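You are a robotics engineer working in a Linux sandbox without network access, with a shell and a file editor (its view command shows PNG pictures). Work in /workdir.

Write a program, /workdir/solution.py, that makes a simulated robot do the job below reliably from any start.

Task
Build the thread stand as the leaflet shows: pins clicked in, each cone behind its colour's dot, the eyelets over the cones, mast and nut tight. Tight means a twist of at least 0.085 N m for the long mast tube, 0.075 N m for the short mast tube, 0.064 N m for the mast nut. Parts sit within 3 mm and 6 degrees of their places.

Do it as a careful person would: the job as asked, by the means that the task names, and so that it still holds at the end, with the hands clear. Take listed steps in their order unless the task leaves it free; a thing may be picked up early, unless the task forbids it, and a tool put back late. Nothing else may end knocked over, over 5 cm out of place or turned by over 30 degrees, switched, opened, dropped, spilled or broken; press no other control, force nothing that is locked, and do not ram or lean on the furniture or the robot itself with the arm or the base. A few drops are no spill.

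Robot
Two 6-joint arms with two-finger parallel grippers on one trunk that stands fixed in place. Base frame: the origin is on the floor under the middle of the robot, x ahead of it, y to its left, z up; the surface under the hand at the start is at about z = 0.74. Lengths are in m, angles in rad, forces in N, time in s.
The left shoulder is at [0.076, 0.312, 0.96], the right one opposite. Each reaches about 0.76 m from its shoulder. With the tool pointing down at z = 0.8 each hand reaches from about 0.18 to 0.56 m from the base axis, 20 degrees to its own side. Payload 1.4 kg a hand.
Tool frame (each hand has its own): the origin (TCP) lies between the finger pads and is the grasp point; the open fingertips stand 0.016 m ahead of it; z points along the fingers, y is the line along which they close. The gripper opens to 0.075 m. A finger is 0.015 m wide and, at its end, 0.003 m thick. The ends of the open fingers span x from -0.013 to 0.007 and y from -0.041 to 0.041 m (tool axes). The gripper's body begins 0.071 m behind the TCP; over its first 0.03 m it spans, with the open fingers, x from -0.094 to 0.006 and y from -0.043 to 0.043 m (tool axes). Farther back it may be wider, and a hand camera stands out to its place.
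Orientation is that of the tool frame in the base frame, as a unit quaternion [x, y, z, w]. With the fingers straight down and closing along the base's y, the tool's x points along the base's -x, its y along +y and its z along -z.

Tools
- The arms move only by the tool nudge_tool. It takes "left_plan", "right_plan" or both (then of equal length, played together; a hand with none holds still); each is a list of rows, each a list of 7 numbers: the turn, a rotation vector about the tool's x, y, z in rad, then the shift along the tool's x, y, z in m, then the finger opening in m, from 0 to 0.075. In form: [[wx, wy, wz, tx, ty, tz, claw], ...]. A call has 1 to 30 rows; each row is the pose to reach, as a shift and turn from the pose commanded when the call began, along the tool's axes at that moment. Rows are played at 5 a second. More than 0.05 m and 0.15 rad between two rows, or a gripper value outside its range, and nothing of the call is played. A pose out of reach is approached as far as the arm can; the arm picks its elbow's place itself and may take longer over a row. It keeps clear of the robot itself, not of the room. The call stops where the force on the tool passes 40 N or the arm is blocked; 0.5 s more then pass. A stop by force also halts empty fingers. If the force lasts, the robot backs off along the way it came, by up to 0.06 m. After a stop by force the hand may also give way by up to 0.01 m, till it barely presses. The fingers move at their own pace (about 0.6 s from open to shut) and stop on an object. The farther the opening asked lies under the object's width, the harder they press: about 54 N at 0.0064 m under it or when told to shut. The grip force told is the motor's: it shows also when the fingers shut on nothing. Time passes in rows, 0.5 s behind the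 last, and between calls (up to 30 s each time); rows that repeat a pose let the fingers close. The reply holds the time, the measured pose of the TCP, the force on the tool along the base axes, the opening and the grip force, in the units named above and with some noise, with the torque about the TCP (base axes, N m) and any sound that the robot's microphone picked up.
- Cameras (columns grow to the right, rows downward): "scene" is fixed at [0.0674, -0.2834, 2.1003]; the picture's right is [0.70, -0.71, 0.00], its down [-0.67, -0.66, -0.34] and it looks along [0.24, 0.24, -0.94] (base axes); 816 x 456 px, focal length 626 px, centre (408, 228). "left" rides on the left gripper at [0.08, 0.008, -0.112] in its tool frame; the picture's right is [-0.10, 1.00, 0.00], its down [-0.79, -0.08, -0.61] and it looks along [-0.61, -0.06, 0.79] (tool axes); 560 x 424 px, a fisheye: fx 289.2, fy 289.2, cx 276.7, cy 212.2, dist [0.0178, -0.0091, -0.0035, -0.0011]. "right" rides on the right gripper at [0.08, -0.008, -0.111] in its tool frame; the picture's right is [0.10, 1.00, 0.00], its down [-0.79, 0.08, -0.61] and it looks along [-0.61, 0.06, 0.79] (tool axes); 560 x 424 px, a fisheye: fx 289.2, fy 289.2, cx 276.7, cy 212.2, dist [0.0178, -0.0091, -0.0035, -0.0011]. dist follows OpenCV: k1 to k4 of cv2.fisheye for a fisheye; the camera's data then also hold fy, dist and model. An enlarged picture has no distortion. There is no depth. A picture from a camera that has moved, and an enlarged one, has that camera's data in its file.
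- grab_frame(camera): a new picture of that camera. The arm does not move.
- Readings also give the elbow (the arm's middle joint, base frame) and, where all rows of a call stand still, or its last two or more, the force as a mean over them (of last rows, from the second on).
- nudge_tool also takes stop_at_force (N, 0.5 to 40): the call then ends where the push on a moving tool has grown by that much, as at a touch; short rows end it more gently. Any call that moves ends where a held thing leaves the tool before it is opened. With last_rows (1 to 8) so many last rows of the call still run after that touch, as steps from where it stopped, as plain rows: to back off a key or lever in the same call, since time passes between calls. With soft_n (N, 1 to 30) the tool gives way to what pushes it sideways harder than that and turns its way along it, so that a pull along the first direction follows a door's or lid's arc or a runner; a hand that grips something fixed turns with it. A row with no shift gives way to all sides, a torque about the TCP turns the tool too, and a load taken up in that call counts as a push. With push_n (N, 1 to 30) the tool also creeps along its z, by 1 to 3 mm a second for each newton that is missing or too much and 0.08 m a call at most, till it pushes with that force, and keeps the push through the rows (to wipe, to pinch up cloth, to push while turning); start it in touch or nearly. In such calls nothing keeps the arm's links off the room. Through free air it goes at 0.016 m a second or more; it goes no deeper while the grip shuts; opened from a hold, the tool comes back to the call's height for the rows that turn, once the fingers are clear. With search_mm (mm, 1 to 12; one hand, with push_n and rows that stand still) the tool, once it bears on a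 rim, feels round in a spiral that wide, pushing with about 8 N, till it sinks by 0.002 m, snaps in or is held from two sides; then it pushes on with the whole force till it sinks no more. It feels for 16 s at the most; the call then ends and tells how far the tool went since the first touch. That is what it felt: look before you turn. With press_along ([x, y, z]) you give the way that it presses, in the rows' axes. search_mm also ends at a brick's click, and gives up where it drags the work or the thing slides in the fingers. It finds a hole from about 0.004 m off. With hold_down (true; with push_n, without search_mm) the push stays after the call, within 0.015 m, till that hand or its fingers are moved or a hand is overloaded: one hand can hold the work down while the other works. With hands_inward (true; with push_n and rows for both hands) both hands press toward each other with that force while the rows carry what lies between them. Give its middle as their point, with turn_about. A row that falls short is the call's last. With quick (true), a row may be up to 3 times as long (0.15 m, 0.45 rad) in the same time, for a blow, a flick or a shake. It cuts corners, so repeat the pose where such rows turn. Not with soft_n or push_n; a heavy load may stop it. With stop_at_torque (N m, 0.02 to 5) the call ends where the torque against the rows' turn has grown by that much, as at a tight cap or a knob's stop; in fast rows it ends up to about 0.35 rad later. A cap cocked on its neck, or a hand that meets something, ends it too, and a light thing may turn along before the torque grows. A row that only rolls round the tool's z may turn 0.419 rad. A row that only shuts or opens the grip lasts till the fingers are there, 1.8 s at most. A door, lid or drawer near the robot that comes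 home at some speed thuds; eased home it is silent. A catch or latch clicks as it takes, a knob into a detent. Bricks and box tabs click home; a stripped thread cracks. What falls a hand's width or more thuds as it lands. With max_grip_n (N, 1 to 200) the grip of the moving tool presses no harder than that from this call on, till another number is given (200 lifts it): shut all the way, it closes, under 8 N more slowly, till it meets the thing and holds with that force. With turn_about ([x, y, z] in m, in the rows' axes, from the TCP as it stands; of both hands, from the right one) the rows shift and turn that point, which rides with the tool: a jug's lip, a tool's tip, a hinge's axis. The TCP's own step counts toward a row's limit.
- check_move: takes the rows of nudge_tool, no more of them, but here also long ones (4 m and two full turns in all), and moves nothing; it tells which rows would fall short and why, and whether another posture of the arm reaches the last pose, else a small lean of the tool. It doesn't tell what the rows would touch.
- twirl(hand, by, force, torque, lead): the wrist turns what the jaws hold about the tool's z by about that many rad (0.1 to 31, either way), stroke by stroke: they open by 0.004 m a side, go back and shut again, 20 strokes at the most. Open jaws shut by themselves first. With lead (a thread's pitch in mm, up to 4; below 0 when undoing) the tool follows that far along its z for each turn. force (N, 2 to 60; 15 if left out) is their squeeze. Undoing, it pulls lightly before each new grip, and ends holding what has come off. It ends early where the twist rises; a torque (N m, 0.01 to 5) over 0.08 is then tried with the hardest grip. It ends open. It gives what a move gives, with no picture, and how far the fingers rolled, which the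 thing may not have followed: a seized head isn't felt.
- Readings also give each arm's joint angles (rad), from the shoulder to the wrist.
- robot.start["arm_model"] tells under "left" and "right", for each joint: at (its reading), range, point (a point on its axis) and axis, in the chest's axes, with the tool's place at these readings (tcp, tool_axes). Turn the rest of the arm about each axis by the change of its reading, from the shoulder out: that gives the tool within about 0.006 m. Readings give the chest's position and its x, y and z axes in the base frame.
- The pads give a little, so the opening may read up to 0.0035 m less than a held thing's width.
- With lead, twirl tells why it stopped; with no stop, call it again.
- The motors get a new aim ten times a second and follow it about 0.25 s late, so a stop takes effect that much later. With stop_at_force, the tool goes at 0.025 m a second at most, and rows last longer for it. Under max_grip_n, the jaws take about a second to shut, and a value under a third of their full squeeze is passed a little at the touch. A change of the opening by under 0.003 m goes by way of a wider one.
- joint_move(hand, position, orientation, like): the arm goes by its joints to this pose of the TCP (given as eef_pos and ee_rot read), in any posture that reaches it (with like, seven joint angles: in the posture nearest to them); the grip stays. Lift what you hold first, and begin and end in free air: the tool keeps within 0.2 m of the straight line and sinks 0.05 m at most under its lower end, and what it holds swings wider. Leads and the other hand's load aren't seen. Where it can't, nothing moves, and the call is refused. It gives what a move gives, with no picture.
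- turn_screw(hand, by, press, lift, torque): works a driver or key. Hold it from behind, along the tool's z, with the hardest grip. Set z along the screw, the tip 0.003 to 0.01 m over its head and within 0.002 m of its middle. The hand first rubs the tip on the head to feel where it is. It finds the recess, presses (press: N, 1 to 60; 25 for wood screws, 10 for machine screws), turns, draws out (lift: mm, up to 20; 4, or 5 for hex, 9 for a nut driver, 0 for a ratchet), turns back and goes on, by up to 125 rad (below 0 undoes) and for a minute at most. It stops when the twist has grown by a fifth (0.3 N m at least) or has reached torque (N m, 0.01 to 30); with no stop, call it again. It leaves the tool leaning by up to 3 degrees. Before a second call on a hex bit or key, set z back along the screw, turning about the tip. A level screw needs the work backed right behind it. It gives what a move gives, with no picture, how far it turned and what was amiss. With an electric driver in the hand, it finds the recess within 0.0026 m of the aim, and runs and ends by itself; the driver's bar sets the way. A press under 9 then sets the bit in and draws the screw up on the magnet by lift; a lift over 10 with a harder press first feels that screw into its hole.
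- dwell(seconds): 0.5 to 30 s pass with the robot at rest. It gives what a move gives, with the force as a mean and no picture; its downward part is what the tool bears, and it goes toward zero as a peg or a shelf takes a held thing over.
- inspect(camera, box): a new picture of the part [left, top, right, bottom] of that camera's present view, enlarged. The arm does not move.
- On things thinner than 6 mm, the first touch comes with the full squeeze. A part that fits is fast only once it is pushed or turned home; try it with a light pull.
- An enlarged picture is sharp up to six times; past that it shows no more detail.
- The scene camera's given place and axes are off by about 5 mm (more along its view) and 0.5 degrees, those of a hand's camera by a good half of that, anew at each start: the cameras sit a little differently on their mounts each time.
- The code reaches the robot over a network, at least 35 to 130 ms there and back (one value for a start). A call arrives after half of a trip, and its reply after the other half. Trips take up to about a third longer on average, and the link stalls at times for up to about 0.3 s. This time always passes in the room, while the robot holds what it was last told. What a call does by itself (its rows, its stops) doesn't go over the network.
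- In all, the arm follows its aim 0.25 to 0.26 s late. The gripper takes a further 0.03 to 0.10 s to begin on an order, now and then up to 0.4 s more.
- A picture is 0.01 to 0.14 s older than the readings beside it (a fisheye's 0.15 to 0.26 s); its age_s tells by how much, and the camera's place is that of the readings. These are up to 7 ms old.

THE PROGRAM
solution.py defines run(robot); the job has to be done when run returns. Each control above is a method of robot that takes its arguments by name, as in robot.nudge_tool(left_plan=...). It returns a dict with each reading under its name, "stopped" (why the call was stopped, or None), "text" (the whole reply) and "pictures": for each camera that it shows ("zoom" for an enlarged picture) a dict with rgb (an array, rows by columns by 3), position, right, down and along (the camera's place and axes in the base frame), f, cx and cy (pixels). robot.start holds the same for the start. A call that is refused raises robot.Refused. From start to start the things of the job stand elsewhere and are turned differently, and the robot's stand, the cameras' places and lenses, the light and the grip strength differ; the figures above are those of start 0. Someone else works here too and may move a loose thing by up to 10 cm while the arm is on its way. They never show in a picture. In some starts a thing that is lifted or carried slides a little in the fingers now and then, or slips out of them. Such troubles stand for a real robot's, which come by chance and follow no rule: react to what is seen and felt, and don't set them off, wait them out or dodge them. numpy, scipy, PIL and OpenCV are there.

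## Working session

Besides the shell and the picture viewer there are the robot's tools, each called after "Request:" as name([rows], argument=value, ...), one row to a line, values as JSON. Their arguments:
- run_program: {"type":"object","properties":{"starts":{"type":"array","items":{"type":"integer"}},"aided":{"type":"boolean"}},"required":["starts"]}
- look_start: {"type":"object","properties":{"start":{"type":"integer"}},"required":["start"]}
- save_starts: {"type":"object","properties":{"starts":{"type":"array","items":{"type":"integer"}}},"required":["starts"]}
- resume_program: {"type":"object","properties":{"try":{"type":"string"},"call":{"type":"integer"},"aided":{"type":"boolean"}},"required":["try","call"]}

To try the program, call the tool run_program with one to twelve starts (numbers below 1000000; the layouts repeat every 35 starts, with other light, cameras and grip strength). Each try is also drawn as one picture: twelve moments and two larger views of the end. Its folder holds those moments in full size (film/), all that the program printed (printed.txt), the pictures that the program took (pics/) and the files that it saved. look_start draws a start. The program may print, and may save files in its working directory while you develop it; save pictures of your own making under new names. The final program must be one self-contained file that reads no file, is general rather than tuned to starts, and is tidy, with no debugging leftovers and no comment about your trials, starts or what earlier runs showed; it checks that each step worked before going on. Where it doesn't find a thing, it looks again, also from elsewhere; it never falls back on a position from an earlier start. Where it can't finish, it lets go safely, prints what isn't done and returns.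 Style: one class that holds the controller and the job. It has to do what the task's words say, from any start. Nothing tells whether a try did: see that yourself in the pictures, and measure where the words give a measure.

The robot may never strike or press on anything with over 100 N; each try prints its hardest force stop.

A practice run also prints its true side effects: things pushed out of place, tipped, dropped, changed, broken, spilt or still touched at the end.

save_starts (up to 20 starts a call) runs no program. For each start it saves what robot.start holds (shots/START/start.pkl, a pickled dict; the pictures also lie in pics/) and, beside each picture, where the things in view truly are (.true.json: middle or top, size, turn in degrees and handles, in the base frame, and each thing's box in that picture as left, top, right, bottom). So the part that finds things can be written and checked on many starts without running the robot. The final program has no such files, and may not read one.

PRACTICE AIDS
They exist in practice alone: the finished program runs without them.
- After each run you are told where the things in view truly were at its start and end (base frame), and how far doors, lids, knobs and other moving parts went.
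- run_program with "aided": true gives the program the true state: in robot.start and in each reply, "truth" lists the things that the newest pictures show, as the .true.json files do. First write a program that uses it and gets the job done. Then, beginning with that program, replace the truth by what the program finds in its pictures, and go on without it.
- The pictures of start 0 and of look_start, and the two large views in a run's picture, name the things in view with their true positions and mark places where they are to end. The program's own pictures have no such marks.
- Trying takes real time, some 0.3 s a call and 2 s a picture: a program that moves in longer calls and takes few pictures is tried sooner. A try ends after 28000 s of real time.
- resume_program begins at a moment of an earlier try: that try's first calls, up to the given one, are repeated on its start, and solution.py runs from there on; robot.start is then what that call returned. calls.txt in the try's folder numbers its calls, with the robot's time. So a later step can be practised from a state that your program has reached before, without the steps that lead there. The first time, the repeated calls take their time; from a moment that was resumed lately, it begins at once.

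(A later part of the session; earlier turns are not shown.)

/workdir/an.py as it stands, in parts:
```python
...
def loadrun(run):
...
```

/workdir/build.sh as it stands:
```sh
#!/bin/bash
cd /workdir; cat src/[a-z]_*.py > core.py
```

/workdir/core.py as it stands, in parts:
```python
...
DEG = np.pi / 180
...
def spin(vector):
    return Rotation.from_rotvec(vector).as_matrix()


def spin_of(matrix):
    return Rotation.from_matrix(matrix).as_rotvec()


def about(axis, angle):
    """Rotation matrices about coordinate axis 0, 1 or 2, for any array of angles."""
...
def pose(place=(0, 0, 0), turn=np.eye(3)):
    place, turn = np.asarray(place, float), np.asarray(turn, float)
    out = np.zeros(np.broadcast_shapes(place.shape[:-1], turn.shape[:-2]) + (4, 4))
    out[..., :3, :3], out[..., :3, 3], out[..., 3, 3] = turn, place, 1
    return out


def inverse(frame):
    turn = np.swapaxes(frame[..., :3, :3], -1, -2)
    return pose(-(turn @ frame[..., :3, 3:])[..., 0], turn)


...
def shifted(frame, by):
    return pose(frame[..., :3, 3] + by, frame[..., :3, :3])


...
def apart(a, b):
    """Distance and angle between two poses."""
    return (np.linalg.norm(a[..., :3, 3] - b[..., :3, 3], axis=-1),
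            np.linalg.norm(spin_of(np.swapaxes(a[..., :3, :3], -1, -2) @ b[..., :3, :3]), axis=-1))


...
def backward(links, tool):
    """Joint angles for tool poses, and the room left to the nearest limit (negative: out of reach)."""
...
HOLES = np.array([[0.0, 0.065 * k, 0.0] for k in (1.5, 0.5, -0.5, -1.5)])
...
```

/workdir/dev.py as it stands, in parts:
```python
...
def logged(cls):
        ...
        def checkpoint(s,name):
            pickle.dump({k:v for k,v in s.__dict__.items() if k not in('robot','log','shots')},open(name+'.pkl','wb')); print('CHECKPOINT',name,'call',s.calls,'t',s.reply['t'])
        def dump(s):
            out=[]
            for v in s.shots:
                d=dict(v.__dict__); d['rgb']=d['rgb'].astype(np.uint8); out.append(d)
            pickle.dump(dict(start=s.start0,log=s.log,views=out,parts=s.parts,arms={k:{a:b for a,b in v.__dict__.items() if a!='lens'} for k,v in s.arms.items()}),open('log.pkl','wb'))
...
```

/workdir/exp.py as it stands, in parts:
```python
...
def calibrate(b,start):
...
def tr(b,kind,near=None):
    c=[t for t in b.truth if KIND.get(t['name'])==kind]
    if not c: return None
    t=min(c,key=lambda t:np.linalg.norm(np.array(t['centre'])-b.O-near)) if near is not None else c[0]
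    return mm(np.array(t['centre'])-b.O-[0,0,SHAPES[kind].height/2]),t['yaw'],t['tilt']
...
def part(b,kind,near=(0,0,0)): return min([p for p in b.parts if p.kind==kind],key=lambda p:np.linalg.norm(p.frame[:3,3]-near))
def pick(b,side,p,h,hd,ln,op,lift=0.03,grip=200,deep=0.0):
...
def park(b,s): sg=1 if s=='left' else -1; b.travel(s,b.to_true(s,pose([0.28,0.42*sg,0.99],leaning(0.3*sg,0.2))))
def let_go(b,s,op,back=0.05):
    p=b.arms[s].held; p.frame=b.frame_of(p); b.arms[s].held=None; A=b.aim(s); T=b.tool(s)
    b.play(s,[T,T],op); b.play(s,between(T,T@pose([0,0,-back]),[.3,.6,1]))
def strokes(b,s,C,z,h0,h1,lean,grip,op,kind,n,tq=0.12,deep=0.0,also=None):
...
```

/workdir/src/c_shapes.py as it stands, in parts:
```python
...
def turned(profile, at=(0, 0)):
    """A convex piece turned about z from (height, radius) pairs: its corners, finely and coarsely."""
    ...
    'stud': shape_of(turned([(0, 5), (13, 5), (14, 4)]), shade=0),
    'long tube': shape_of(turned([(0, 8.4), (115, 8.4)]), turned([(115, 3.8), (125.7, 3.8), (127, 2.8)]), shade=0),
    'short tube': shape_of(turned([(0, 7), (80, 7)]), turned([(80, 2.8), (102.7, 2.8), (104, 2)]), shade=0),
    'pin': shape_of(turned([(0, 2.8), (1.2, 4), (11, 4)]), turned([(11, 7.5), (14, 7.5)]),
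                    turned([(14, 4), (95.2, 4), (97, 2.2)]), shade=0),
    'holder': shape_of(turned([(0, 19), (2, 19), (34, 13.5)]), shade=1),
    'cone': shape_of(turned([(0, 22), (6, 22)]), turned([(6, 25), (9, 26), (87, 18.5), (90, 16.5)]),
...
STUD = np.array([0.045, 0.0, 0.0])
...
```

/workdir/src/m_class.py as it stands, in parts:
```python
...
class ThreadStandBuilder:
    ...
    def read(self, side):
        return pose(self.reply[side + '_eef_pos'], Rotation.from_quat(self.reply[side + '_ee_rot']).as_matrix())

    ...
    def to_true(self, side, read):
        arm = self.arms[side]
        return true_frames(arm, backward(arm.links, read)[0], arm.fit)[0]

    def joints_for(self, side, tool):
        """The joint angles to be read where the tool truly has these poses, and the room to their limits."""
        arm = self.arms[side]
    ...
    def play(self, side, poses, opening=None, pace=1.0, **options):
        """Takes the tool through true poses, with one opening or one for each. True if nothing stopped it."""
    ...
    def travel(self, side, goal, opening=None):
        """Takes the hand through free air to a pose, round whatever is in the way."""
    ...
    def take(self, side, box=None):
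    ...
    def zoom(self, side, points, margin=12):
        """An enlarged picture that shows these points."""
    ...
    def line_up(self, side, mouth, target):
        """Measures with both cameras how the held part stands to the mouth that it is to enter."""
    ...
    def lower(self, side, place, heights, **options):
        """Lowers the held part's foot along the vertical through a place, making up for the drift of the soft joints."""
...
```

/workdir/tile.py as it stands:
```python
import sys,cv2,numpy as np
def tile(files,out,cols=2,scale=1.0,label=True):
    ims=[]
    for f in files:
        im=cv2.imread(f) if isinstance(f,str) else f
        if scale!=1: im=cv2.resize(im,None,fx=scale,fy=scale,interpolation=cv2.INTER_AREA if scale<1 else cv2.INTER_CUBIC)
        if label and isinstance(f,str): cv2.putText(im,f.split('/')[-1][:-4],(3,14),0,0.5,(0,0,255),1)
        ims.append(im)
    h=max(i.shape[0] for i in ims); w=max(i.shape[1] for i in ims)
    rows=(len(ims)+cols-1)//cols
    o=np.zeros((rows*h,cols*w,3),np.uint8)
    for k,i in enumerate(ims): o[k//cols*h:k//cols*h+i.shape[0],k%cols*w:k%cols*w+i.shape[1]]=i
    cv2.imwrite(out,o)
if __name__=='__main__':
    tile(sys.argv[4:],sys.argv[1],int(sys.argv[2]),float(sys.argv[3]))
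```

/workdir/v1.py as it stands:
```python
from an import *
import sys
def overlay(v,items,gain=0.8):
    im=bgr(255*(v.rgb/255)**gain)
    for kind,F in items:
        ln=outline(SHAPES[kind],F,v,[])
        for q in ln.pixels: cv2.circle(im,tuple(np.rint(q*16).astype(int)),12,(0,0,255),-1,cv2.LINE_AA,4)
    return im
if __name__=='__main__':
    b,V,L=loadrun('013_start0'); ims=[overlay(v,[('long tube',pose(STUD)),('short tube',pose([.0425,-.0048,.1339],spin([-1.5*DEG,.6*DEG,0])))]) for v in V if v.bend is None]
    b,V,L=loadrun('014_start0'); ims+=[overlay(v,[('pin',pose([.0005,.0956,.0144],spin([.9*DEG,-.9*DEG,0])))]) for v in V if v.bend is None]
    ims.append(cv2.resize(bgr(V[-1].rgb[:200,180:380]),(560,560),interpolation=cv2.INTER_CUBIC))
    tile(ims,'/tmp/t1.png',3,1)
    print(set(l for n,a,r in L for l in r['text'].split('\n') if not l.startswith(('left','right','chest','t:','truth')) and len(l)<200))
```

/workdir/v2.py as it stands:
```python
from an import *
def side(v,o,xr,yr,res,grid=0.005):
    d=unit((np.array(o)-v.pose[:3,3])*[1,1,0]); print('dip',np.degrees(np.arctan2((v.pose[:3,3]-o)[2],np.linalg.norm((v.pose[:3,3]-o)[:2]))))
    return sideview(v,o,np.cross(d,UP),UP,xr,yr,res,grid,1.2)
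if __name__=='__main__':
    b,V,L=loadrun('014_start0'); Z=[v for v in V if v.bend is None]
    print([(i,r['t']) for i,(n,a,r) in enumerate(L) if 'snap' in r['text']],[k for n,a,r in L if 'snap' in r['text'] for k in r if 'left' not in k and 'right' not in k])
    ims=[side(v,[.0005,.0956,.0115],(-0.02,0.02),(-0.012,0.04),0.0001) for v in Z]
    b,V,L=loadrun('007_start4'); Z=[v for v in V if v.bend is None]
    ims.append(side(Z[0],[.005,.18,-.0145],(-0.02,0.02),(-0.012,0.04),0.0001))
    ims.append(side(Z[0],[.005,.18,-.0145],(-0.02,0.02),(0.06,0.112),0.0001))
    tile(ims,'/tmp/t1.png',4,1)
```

```bash
cd /workdir; cat runs/015_start0/out.txt; tail -1 runs/015_start0/calls.txt
```

```text
truth (array([  1. ,  97. , -10.5]), -100.0, 1)
clear [29.9 17.2  6.6] 0.6790928277822756
at grasp t 434.4 tool [-47.2 279.2   4.8] aim [-47.7 279.5   3.4] F [-2.7, 0.4, 1.5] T [0.0, 0.0, -0.01] gap 59.8 0.1 
shut t 436.6 tool [-45.9 280.    5.2] aim [-47.7 279.5   3.4] F [0.3, -0.5, 0.0] T [0.0, 0.02, 0.0] gap 34.9 26.5 
   >> left joints allow a turn about the tool's z of: [1.745, -2.269]
lifted t 438.2 tool [-46.2 280.   32.3] aim [-47.7 279.5  33.4] F [0.6, 0.5, -1.6] T [0.0, 0.01, -0.01] gap 34.9 26.1 
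   >> left joints allow a turn about the tool's z of: [1.745, -2.269]
model [-45.4 278.1   9.1] truth (array([-43., 281.,  10.]), -91.0, 2)
   anchor left pin [0.6 0.2 1.3] 0.7 41
   line_up 1 [1.  0.7 1.4] at [ 1.6 99.3 97.8] axis [0.4 1.7] 0.62 57
truth (array([  2., 101.,  99.]), -81.0, 3)
CHECKPOINT holder_hover call 186 t 442.8
   lower 5.0 [-0.9 -0.5  5.5] [-1.6, 2.6, -0.2] 
   lower 2.0 [-0.   0.1  3.3] [-1.2, 0.7, 1.5] 
   lower -2.0 [-0.7 -0.5 -0.7] [0.9, 0.5, 0.6] 
   lower -6.0 [ 1.3 -0.6 -3.1] [-0.3, -0.3, 1.8] 
   lower -15.0 [ -0.3  -0.3 -13.2] [1.2, 0.0, 1.6] 
   lower -30.0 [  0.3   1.1 -28.4] [-0.3, 0.1, 0.3] 
   lower -50.0 [  0.6  -0.6 -48.7] [0.4, -1.3, 0.8] 
   lower -70.0 [  1.   -0.7 -68.3] [-0.4, -1.2, 1.4] 
   lower -80.0 [  1.2  -1.3 -77.9] [0.0, -1.1, 0.9] 
   lower -84.0 [  0.1  -2.7 -80.7] [-0.5, -0.6, 0.8] 
truth (array([ 1., 99.,  6.]), -81.0, 2)
truth (array([ 1., 99.,  3.]), -81.0, 3)
CHECKPOINT holder_on call 202 t 461.1
clear [15.1  9.1  2.1] 0.7115340403730028
at grasp t 475.7 tool [ -40.2 -256.9   60.6] aim [ -59.2 -253.2   62.1] F [1.6, 0.4, -0.3] T [-0.02, 0.02, -0.04] gap 59.8 0.0 
shut t 477.9 tool [ -41.9 -256.3   60.2] aim [ -59.3 -253.2   62.1] F [-0.6, -0.4, -0.3] T [0.0, -0.03, -0.02] gap 40.3 26.1 
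   >> right joints allow a turn about the tool's z of: [1.92, -2.269]
lifted t 479.6 tool [ -43.2 -256.6   88.4] aim [ -59.2 -253.2   92.1] F [0.0, 0.6, -1.6] T [-0.02, -0.06, 0.01] gap 40.3 26.3 
   >> right joints allow a turn about the tool's z of: [1.92, -2.269]
model [ -41.5 -256.3   10.2] truth (array([ -42., -255.,   11.]), -62.0, 0)
   anchor right pin [-0.2  1.2  1. ] 0.59 23
   anchor left pin [2.3 2.3 0. ] 0.65 38
   line_up 2 [-1.1 -3.8  0.5] at [-10.1  91.5  94.5] axis [1.3 1. ] 0.35 178
truth (array([-11.,  91.,  96.]), 7.0, 1)
   lower 2.0 [-1.1  0.2  2.8] [-2.6, -1.5, -0.8] 
   lower -20.0 [ -1.1   0.5 -17.2] [1.1, 0.1, -0.2] 
   lower -40.0 [ -0.2   0.7 -37.9] [-1.7, -0.7, -0.7] 
   lower -55.0 [  0.8   1.  -51.4] [-0.7, 0.4, -0.2] 
   lower -65.0 [  0.3  -0.8 -61.6] [0.4, -0.2, 0.7] 
   lower -72.0 [  0.3  -0.5 -69.3] [0.1, -0.4, -0.5] 
   lower -78.0 [ -0.1   0.4 -74.6] [-0.1, -0.4, 0.9] 
   lower -82.0 [ -0.1   0.2 -79. ] [1.3, 0.0, 0.4] 
   lower -86.0 [  0.3   1.  -82.5] [-1.0, -0.1, 0.6] 
truth (array([-1., 97.,  5.]), 11.0, 1)
truth (array([-1., 97., -0.]), 8.0, 0)
CHECKPOINT cone_on call 233 t 513.8
314 513.8 s nudge_tool
```

```bash
cd /workdir; cat > v3.py <<'E'
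from an import *
from v1 import overlay
from v2 import side
b,V,L=loadrun('015_start0')
for n,a,r in L:
    x=[l for l in r['text'].split('\n') if not l.startswith(('left_','right_','chest','t:','truth','left joints','right joints','taken')) and len(l)<400 and 'times;' not in l]
    if x: print(n,r.get('t'),list(a),x)
Z=[v for v in V if v.bend is None]
ims=[overlay(Z[0],[('holder',pose([.0016,.0993,.0978])),('pin',pose(HOLES[0]-[0,0,.011]))]),overlay(Z[1],[('holder',pose([.001,.099,.003]))])]
ims+=[overlay(v,[('cone',pose([-.0101,.0915,.0945])),('pin',pose(HOLES[0]-[0,0,.011]))]) for v in Z[2:4]]
ims+=[overlay(Z[4],[('cone',pose([-.001,.097,.0]))])]
ims.append(side(Z[0],[.002,.101,.099],(-0.028,0.028),(-0.016,0.04),0.0001))
tile(ims,'/tmp/t1.png',3,1)
E
python v3.py
```

```text
dip 15.108362223838757
```

View /tmp/t1.png

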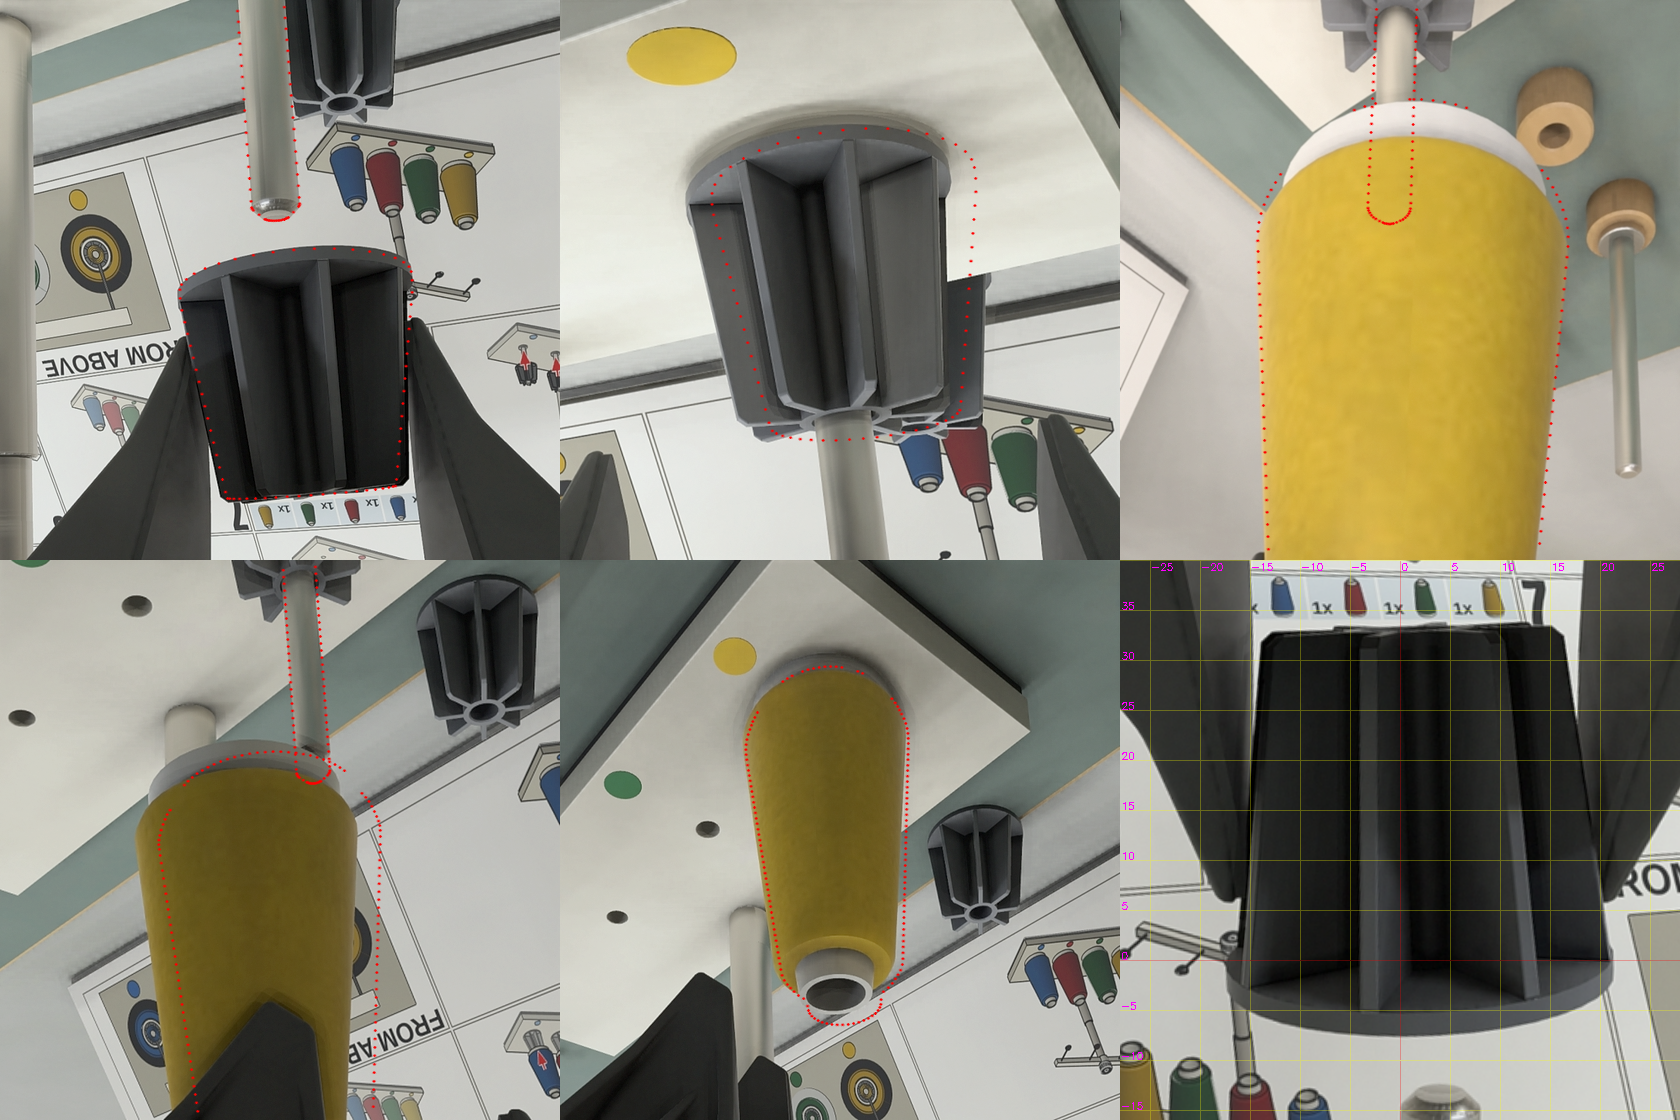

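```bash
cd /workdir; cat > v4.py <<'E'
from an import *
aim=None
for run in ['014_start0','015_start0']:
    b,V,L=loadrun(run)
    for n,a,r in L:
        if 'right_plan' not in a: continue
        R=pose(r['right_eef_pos'],Rotation.from_quat(r['right_ee_rot']).as_matrix()); row=np.array(a['right_plan'][-1])
        if r['stopped'] or aim is None: aim=R
        else: aim=aim@pose(row[3:6],spin(row[:3]))
        if r['t']>386 and r['t']<480: print(r['t'],len(a['right_plan']),row[:6],R[:3,3],(R[:3,3]-aim[:3,3])*1000,np.degrees(spin_of(R[:3,:3]@aim[:3,:3].T)),r['right_joint angles'])
E
python v4.py
```

```text
386.3 1 [0. 0. 0. 0. 0. 0.] [ 0.553 -0.076  0.954] [ 0.294  0.757 -3.246] [-0.116  0.206  0.514] [0.283, 0.845, 0.0, 0.826, 1.065, 0.878, -1.031]
387.4 15 [ 1.416  0.067  1.421  0.001  0.004 -0.001] [ 0.553 -0.077  0.954] [0. 0. 0.] [0. 0. 0.] [0.293, 0.763, 0.0, 0.977, 0.916, 0.929, -0.913]
388.6 2 [-0.  0.  0.  0.  0.  0.] [ 0.552 -0.076  0.953] [-0.8    0.3   -0.767] [0.283 0.223 0.024] [0.291, 0.761, 0.0, 0.986, 0.913, 0.923, -0.911]
389.8 2 [-0.     0.001  0.     0.    -0.001 -0.06 ] [ 0.543 -0.117  0.994] [ 0.445  0.967 -2.322] [0.483 0.333 0.096] [0.215, 0.709, 0.0, 0.906, 1.103, 0.887, -1.0]
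393.3 14 [ 0.757  0.475  1.493  0.249  0.191 -0.249] [ 0.282 -0.421  0.989] [ 1.994 -1.397 -1.352] [ 0.493 -0.105  0.605] [-0.499, -0.089, 0.0, 1.861, 1.176, 1.52, -0.204]
410.7 15 [-0.856 -0.572 -1.443 -0.064  0.312  0.12 ] [ 0.456 -0.146  0.886] [1.346 0.878 0.317] [ 0.28   0.161 -0.018] [0.143, 0.37, 0.0, 1.925, 0.384, 0.752, -1.018]
468.2 30 [ 0.292  0.217  0.396  0.022 -0.013 -0.052] [ 0.465 -0.207  0.9  ] [ 9.677 -4.05   0.154] [0.986 0.246 4.572] [0.079, 0.312, 0.0, 1.862, 0.503, 1.028, -0.714]
470.9 10 [ 0.849 -0.016  0.923  0.034 -0.061 -0.121] [ 0.457 -0.328  0.968] [19.808 -5.261 -1.491] [0.61  0.563 4.488] [-0.007, 0.059, 0.0, 1.915, 0.508, 1.78, 0.223]
472.6 4 [-0.    -0.001  0.     0.064  0.004  0.128] [ 0.489 -0.338  0.832] [20.768 -1.632  1.72 ] [0.682 0.32  3.795] [-0.031, 0.387, 0.0, 2.101, -0.014, 1.772, 0.213]
473.6 2 [ 0.     0.    -0.     0.013 -0.005 -0.009] [ 0.471 -0.338  0.827] [19.189 -2.918 -1.95 ] [0.666 0.782 3.741] [-0.033, 0.347, 0.0, 2.183, -0.047, 1.772, 0.213]
474.7 2 [ 0.     0.    -0.     0.     0.    -0.004] [ 0.469 -0.337  0.829] [19.528 -2.981 -2.222] [0.759 0.544 4.046] [-0.031, 0.335, 0.0, 2.192, -0.047, 1.772, 0.213]
475.7 2 [ 0.     0.    -0.     0.    -0.    -0.001] [ 0.468 -0.337  0.831] [19.191 -3.77  -1.461] [0.663 0.41  3.893] [-0.031, 0.326, 0.0, 2.197, -0.047, 1.772, 0.213]
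477.9 3 [ 0.  0. -0.  0.  0.  0.] [ 0.466 -0.337  0.83 ] [17.492 -3.27  -1.828] [0.78  0.645 4.038] [-0.031, 0.323, 0.0, 2.203, -0.047, 1.768, 0.211]
479.6 5 [ 0.     0.    -0.    -0.019 -0.001 -0.023] [ 0.465 -0.337  0.859] [16.21  -3.471 -3.632] [0.704 0.796 4.008] [-0.033, 0.25, 0.0, 2.159, 0.075, 1.768, 0.209]
```

```bash
cd /workdir; cat > v5.py <<'E'
from an import *
b,V,L=loadrun('015_start0')
for n,a,r in L:
    if 't' in r and 455<r['t']<469: print(n,list(a),r['t'],r['right_eef_pos'],r['right_ee_rot'])
    if 'right_plan' in a and r['t']<469:
        P=np.array(a['right_plan']); R0=pose([0.456,-0.146,0.886],Rotation.from_quat(prev['right_ee_rot']).as_matrix())
        T=R0@pose(P[:,3:6],spin(P[:,:3])); q,room=backward(b.arms['right'].links,T); print(np.c_[T[:,:3,3],np.degrees(q),room]); print(r['text'][-600:])
    if 't' in r: prev=r
E
python v5.py | cut -c1-400
```

```text
nudge_tool ['left_plan'] 455.2 [0.461, -0.1521, 0.8871] [-0.589, 0.676, 0.278, 0.345]
nudge_tool ['left_plan'] 456.5 [0.461, -0.1521, 0.8871] [-0.589, 0.676, 0.278, 0.345]
nudge_tool ['left_plan'] 461.1 [0.461, -0.1521, 0.887] [-0.589, 0.676, 0.278, 0.345]
nudge_tool ['right_plan'] 468.2 [0.4649, -0.207, 0.9003] [-0.418, 0.841, 0.178, 0.293]
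[[  0.456  -0.161   0.89    6.459  19.483 111.546  21.587 -45.774 -55.21    0.737]
 [  0.456  -0.175   0.894   5.419  15.878 115.747  16.335 -41.735 -46.85    0.763]
 [  0.456  -0.19    0.898   4.551  12.71  119.033  12.516 -37.157 -39.263   0.732]
 [  0.456  -0.205   0.902   3.846   9.959 121.479   9.987 -32.142 -32.322   0.705]
 [  0.456  -0.219   0.906   3.289   7.63  123.146   8.595 -26.785 -25.895   0.684]
 [  0.456  -0.234   0.91    2.856   5.744 124.08    8.194 -21.176 -19.852   0.667]
 [  0.456  -0.249   0.914   2.513   4.33  124.318   8.66  -15.402 -14.08    0.657]
 [  0.456  -0.264   0.918   2.221   3.416 123.89    9.89   -9.551  -8.476   0.652]
 [  0.456  -0.278   0.922   1.935   3.025 122.816  11.814  -3.709  -2.948   0.652]
 [  0.456  -0.293   0.926   1.611   3.17  121.114  14.386   2.041   2.585   0.659]
 [  0.456  -0.308   0.93    1.205   3.857 118.789  17.59    7.618   8.199   0.671]
 [  0.456  -0.322   0.934   0.683   5.083 115.842  21.429  12.945  13.966   0.689]
 [  0.457  -0.322   0.9     0.75    7.841 120.974  13.544  12.985  14.02    0.689]
 [  0.452  -0.322   0.867   0.741  10.569 126.127   5.654  12.98   14.014   0.676]
 [  0.452  -0.322   0.867   0.741  10.569 126.127   5.654  12.98   14.014   0.676]
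 [  0.453  -0.309   0.869   1.213   9.435 127.583   3.628   8.016   8.571   0.663]
 [  0.453  -0.295   0.871   1.594   8.674 128.515   2.237   2.863   3.251   0.655]
 [  0.454  -0.282   0.873   1.914   8.292 128.923   1.473  -2.415  -2.005   0.652]
 [  0.454  -0.268   0.874   2.208   8.291 128.803   1.34   -7.754  -7.258   0.654]
 [  0.454  -0.254   0.876   2.51    8.669 128.148   1.857 -13.086 -12.574   0.66 ]
 [  0.455  -0.241   0.878   2.854   9.422 126.947   3.057 -18.342 -18.023   0.671]
 [  0.455  -0.227   0.88    3.271  10.546 125.182   4.989 -23.453 -23.68    0.687]
 [  0.456  -0.214   0.881   3.786  12.038 122.832   7.716 -28.351 -29.629   0.708]
 [  0.456  -0.2     0.883   4.42   13.9   119.863  11.314 -32.966 -35.955   0.733]
 [  0.457  -0.187   0.885   5.187  16.145 116.235  15.864 -37.228 -42.749   0.761]
 [  0.457  -0.173   0.887   6.092  18.797 111.892  21.445 -41.06  -50.091   0.794]
 [  0.458  -0.16    0.888   7.139  21.89  106.771  28.114 -44.387 -58.044   0.761]
 [  0.459  -0.174   0.891   6.607  20.229 107.157  27.993 -39.61  -51.772   0.82 ]
 [  0.46   -0.188   0.895   6.072  18.58  107.516  27.962 -34.832 -45.586   0.809]
 [  0.461  -0.202   0.9     5.535  16.941 107.856  27.998 -30.054 -39.466   0.798]]
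force: 0.1
left_joint angles: [-0.489, -0.093, 0.0, 1.857, 1.182, 1.539, -0.178]
left_elbow: [0.0572, 0.2987, 1.2231]
right_eef_pos: [0.4649, -0.207, 0.9003]
right_ee_rot: [-0.418, 0.841, 0.178, 0.293]
right_force: [1.5, -0.4, 0.0]
right_wrist_torque: [-0.02, 0.01, 0.03]
right_finger_gap: 0.0598
right_finger_force: 0.0
right_joint angles: [0.079, 0.312, 0.0, 1.862, 0.503, 1.028, -0.714]
right_elbow: [0.1627, -0.2915, 1.2093]
right joints allow a turn about the tool's z of: [2.793, -1.222]
chest position: [-0.0001, -0.0001, 0.9598]
chest axes: [[1.0, 0.0, 0.0], [0.0, 1.0, 0.0], [0.0, 0.0, 1.0]]
```

```bash
cd /workdir; cat > v5.py <<'E'
from an import *
for run in ['014_start0','015_start0']:
  b,V,L=loadrun(run)
  for n,a,r in L:
    if 't' in r and 408<r['t']<457: print(list(a)[0][:1],r['t'],r['right_eef_pos'],r['right_joint angles'],r['right_force'],r['left_eef_pos'])
E
python v5.py | cut -c1-400
```

```text
r 410.7 [0.4562, -0.1461, 0.8858] [0.143, 0.37, 0.0, 1.925, 0.384, 0.752, -1.018] [-3.2, 0.9, 0.6] [0.5024, 0.0172, 0.8627]
l 412.3 [0.4563, -0.1461, 0.8859] [0.143, 0.37, 0.0, 1.925, 0.384, 0.754, -1.018] [-1.6, 0.0, 0.4] [0.503, 0.021, 0.8544]
l 413.3 [0.4563, -0.1461, 0.8859] [0.143, 0.37, 0.0, 1.925, 0.384, 0.752, -1.018] [-1.0, 0.2, 0.0] [0.5028, 0.0212, 0.8523]
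l 414.3 [0.4564, -0.1461, 0.8859] [0.143, 0.37, 0.0, 1.923, 0.384, 0.752, -1.018] [-1.7, 0.4, 1.4] [0.5025, 0.0208, 0.8507]
l 415.3 [0.4564, -0.1461, 0.8859] [0.143, 0.37, 0.0, 1.923, 0.384, 0.752, -1.018] [-1.6, -0.5, 0.5] [0.5024, 0.0193, 0.8478]
l 416.4 [0.4564, -0.1461, 0.8859] [0.143, 0.37, 0.0, 1.923, 0.384, 0.752, -1.018] [-1.1, 0.6, 0.1] [0.5038, 0.0204, 0.8451]
l 417.4 [0.4565, -0.1461, 0.8859] [0.143, 0.37, 0.0, 1.923, 0.384, 0.752, -1.018] [-1.7, 1.3, -0.2] [0.5029, 0.0193, 0.844]
l 418.4 [0.4565, -0.1461, 0.8859] [0.143, 0.37, 0.0, 1.923, 0.384, 0.752, -1.018] [-1.4, -0.7, -0.5] [0.5037, 0.0204, 0.8424]
l 419.5 [0.4565, -0.1461, 0.8859] [0.143, 0.37, 0.0, 1.923, 0.384, 0.752, -1.018] [-1.5, -0.1, 0.2] [0.5036, 0.0203, 0.8393]
l 420.5 [0.4565, -0.1461, 0.8859] [0.143, 0.372, 0.0, 1.923, 0.384, 0.752, -1.018] [-0.3, -0.6, 0.2] [0.5041, 0.0199, 0.8377]
l 421.6 [0.4565, -0.1461, 0.8859] [0.143, 0.372, 0.0, 1.923, 0.384, 0.752, -1.018] [-1.1, 0.2, 0.5] [0.5049, 0.0187, 0.8372]
l 422.6 [0.4565, -0.146, 0.8859] [0.143, 0.372, 0.0, 1.923, 0.384, 0.752, -1.018] [-1.2, 0.9, 0.7] [0.5079, 0.0178, 0.837]
l 423.7 [0.4566, -0.1461, 0.8859] [0.143, 0.372, 0.0, 1.923, 0.384, 0.752, -1.018] [-0.9, 0.1, 0.3] [0.5059, 0.0176, 0.8367]
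l 424.7 [0.4566, -0.146, 0.8859] [0.143, 0.372, 0.0, 1.923, 0.384, 0.752, -1.018] [-0.4, -0.1, 0.1] [0.5037, 0.0188, 0.8367]
l 426.5 [0.461, -0.1522, 0.8873] [0.117, 0.426, 0.0, 1.826, 0.529, 0.709, -1.15] [-0.6, -0.1, 0.7] [0.5049, 0.0202, 0.8399]
l 427.7 [0.461, -0.1522, 0.8873] [0.117, 0.426, 0.0, 1.826, 0.529, 0.709, -1.15] [-0.2, -0.6, 0.4] [0.4719, 0.0304, 0.8725]
l 432.0 [0.461, -0.1522, 0.8873] [0.117, 0.426, 0.0, 1.826, 0.529, 0.709, -1.15] [-0.8, 0.7, 0.2] [0.4286, 0.2208, 0.8376]
l 433.4 [0.461, -0.1522, 0.8872] [0.117, 0.426, 0.0, 1.826, 0.529, 0.707, -1.15] [-1.5, 0.2, 0.2] [0.4585, 0.2018, 0.7743]
l 434.4 [0.461, -0.1522, 0.8872] [0.117, 0.426, 0.0, 1.826, 0.529, 0.707, -1.15] [-1.0, -0.9, 0.4] [0.4585, 0.2017, 0.7725]
l 436.6 [0.461, -0.1522, 0.8872] [0.117, 0.426, 0.0, 1.826, 0.529, 0.707, -1.15] [0.4, 0.2, 0.0] [0.4598, 0.2025, 0.7729]
l 438.2 [0.461, -0.1522, 0.8872] [0.117, 0.426, 0.0, 1.826, 0.529, 0.707, -1.15] [0.4, 0.5, 0.4] [0.4598, 0.2025, 0.8004]
l 441.7 [0.461, -0.1522, 0.8872] [0.117, 0.428, 0.0, 1.826, 0.529, 0.707, -1.15] [0.2, 0.7, 0.7] [0.507, 0.0211, 0.9047]
l 442.8 [0.461, -0.1522, 0.8872] [0.117, 0.428, 0.0, 1.826, 0.529, 0.707, -1.15] [-0.1, 0.2, -0.4] [0.5068, 0.0223, 0.8896]
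l 444.2 [0.461, -0.1521, 0.8871] [0.117, 0.428, 0.0, 1.826, 0.529, 0.707, -1.15] [0.2, -0.1, 0.5] [0.5042, 0.0195, 0.8831]
l 445.3 [0.461, -0.1521, 0.8871] [0.117, 0.428, 0.0, 1.826, 0.529, 0.707, -1.15] [-0.3, 0.9, -0.2] [0.5051, 0.0201, 0.8809]
l 446.3 [0.461, -0.1521, 0.8871] [0.117, 0.428, 0.0, 1.826, 0.529, 0.707, -1.15] [0.1, 1.2, 0.7] [0.5043, 0.0195, 0.8768]
l 447.3 [0.461, -0.1521, 0.8871] [0.117, 0.428, 0.0, 1.826, 0.529, 0.707, -1.15] [-0.3, -0.3, -0.1] [0.5061, 0.0196, 0.8744]
l 448.4 [0.461, -0.1522, 0.8871] [0.117, 0.428, 0.0, 1.826, 0.529, 0.707, -1.15] [-0.1, 0.3, 0.3] [0.5044, 0.0199, 0.8643]
l 449.4 [0.461, -0.1521, 0.8871] [0.117, 0.428, 0.0, 1.826, 0.529, 0.707, -1.15] [-0.3, 0.2, -0.1] [0.5048, 0.0215, 0.849]
l 450.5 [0.461, -0.1522, 0.8871] [0.117, 0.428, 0.0, 1.826, 0.529, 0.707, -1.15] [0.1, 0.1, 0.5] [0.5048, 0.02, 0.8285]
l 451.5 [0.461, -0.1522, 0.8871] [0.117, 0.428, 0.0, 1.826, 0.529, 0.707, -1.15] [-0.6, -0.3, 0.0] [0.5048, 0.0202, 0.8088]
l 452.5 [0.461, -0.1521, 0.8871] [0.117, 0.428, 0.0, 1.826, 0.529, 0.707, -1.15] [0.1, -0.6, -0.6] [0.5049, 0.0197, 0.7991]
l 453.6 [0.461, -0.1521, 0.8871] [0.117, 0.428, 0.0, 1.826, 0.529, 0.707, -1.15] [-0.1, -0.3, 0.0] [0.5035, 0.0184, 0.7963]
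l 455.2 [0.461, -0.1521, 0.8871] [0.117, 0.428, 0.0, 1.826, 0.529, 0.707, -1.15] [0.3, -0.4, -0.1] [0.5043, 0.0186, 0.7969]
l 456.5 [0.461, -0.1521, 0.8871] [0.117, 0.428, 0.0, 1.826, 0.529, 0.707, -1.15] [-0.8, 0.5, 0.5] [0.4718, 0.0289, 0.8312]
```

```bash
cd /workdir
python - <<'E'
s=open('src/c_shapes.py').read()
s=s.replace("turned([(0, 19), (2, 19), (34, 13.5)])","turned([(0, 19), (2, 19), (33, 14.6), (34, 13.6)])")
open('src/c_shapes.py','w').write(s)
s=open('src/m_class.py').read()
s=s.replace("""        arm = self.arms[side]
        around, load =""","""        arm = self.arms[side]
        distance, angle = apart(arm.aim, self.read(side))
        if distance > 0.006 or angle > 1.5 * DEG:
            arm.aim = self.read(side)
        around, load =""")
open('src/m_class.py','w').write(s)
E
./build.sh; cat > solution.py <<'E'
import sys; sys.path.insert(0,'/workdir')
from exp import *
def put(b,s,p,mouth,target,yaw,hs):
    T=pose(mouth+[0,0,0.008],about(2,yaw*DEG))@inverse(p.grip); b.travel(s,shifted(T,[0,0,0.015])); b.play(s,[T,T])
    b.line_up(s,mouth,target); print('truth',tr(b,p.kind))
    b.lower(s,mouth,hs); b.take(s); print('truth',tr(b,p.kind))
def run(robot):
    b=logged(ThreadStandBuilder)(robot)
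    f=open('out.txt','w'); sys.stdout=f
    try:
        calibrate(b,4)
        s='right'; p=part(b,'long tube'); pick(b,s,p,0.100,40,35,0.04,lift=0.03)
        put(b,s,p,STUD+[0,0,0.014],b.parts[0],20,[0.005,0.002,-0.002,-0.006,-0.010,-0.012]); park(b,'left')
        strokes(b,s,STUD,0.1,90,-45,40,32,0.03,'long tube',14)
        b.arms[s].held=None; p.frame=pose(STUD); b.play(s,[b.aim(s)@pose([0,0,-0.06])])
        q=part(b,'short tube'); pick(b,s,q,0.068,60,40,0.036,lift=0.03)
        put(b,s,q,STUD+[0,0,0.127],p,0,[0.005,0.002,-0.002,-0.006,-0.010]); park(b,'left')
        strokes(b,s,STUD,0.183,90,-35,45,32,0.028,'short tube',14)
        b.arms[s].held=None; q.frame=pose(STUD+[0,0,0.115]); b.play(s,[b.aim(s)@pose([0,0,-0.06])]); park(b,s)
        b.checkpoint('mast')
        s='left'; a=part(b,'arm'); a.frame=pose([-0.097,0,-0.010]); pick(b,s,a,0.011,-90,45,0.036,lift=0.03,deep=0.008)
        put(b,s,a,STUD+[0,0,0.219],q,0,[0.005,0.002,-0.002,-0.006,-0.012,-0.018,-0.023,-0.027])
        let_go(b,s,0.036); b.take(s); print('truth',tr(b,'arm')); b.zoom('right',[STUD+[0,0,0.18],STUD+[0,0,0.22]],20)
        b.checkpoint('arm_on')
        n=part(b,'nut'); pick(b,s,n,0.011,-60,45,0.044,lift=0.025,deep=0.008)
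        put(b,s,n,STUD+[0,0,0.219],q,70,[0.005,0.002,-0.001,-0.003,-0.005,-0.007,-0.009]); park(b,'right')
        b.checkpoint('nut_on')
    finally: b.dump(); f.close(); sys.stdout=sys.__stdout__
E
```

```text
(no output)
```

Request:
run_program(starts=[4], aided=true)

```text
start 4: the program ran to its end; ended at 353 s after 203 calls; force stops 0; side effects: stand nut is still touched; picture: runs/016_start4/film.png
truly, at the start (base frame, m): cone holder middle [0.227, 0.22, 0.768], turned 98.0 degrees; cone holder middle [0.408, 0.268, 0.768], turned 13.0 degrees; cone holder middle [0.204, 0.017, 0.764], turned 175.0 degrees; cone holder middle [0.301, 0.289, 0.768], turned 20.0 degrees; overlock cone middle [0.35, -0.295, 0.801], turned -90.0 degrees; overlock cone middle [0.265, -0.21, 0.801], turned -90.0 degrees; overlock cone middle [0.265, -0.295, 0.801], turned -90.0 degrees; overlock cone middle [0.35, -0.21, 0.801], turned -90.0 degrees; thread guide arm middle [0.287, -0.03, 0.766], turned -90.0 degrees; spool pin middle [0.41, 0.15, 0.801], turned -90.0 degrees; spool pin middle [0.41, 0.198, 0.801], turned -90.0 degrees; spool pin middle [0.46, 0.174, 0.801], turned -90.0 degrees; spool pin middle [0.46, 0.222, 0.801], turned -90.0 degrees; long mast tube middle [0.45, -0.21, 0.814], turned -90.0 degrees; short mast tube middle [0.45, -0.28, 0.803], turned -90.0 degrees; mast nut middle [0.467, 0.262, 0.758], turned -172.0 degrees
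truly, at the end (base frame, m): cone holder middle [0.227, 0.22, 0.768], turned 98.0 degrees; cone holder middle [0.401, 0.268, 0.768], turned 13.0 degrees; cone holder middle [0.204, 0.017, 0.764], turned 175.0 degrees; cone holder middle [0.301, 0.289, 0.768], turned 20.0 degrees; overlock cone middle [0.35, -0.295, 0.801], turned -90.0 degrees; overlock cone middle [0.265, -0.21, 0.801], turned -90.0 degrees; overlock cone middle [0.265, -0.295, 0.801], turned -90.0 degrees; overlock cone middle [0.35, -0.21, 0.801], turned -90.0 degrees; thread guide arm middle [0.429, -0.03, 0.971], turned -91.0 degrees; spool pin middle [0.41, 0.15, 0.801], turned -90.0 degrees; spool pin middle [0.41, 0.198, 0.801], turned -90.0 degrees; spool pin middle [0.46, 0.174, 0.801], turned -90.0 degrees; spool pin middle [0.46, 0.222, 0.801], turned -90.0 degrees; long mast tube middle [0.449, -0.03, 0.833], turned -67.0 degrees; short mast tube middle [0.449, -0.03, 0.936], turned -91.0 degrees; mast nut middle [0.452, -0.014, 1.008], turned -102.0 degrees
```

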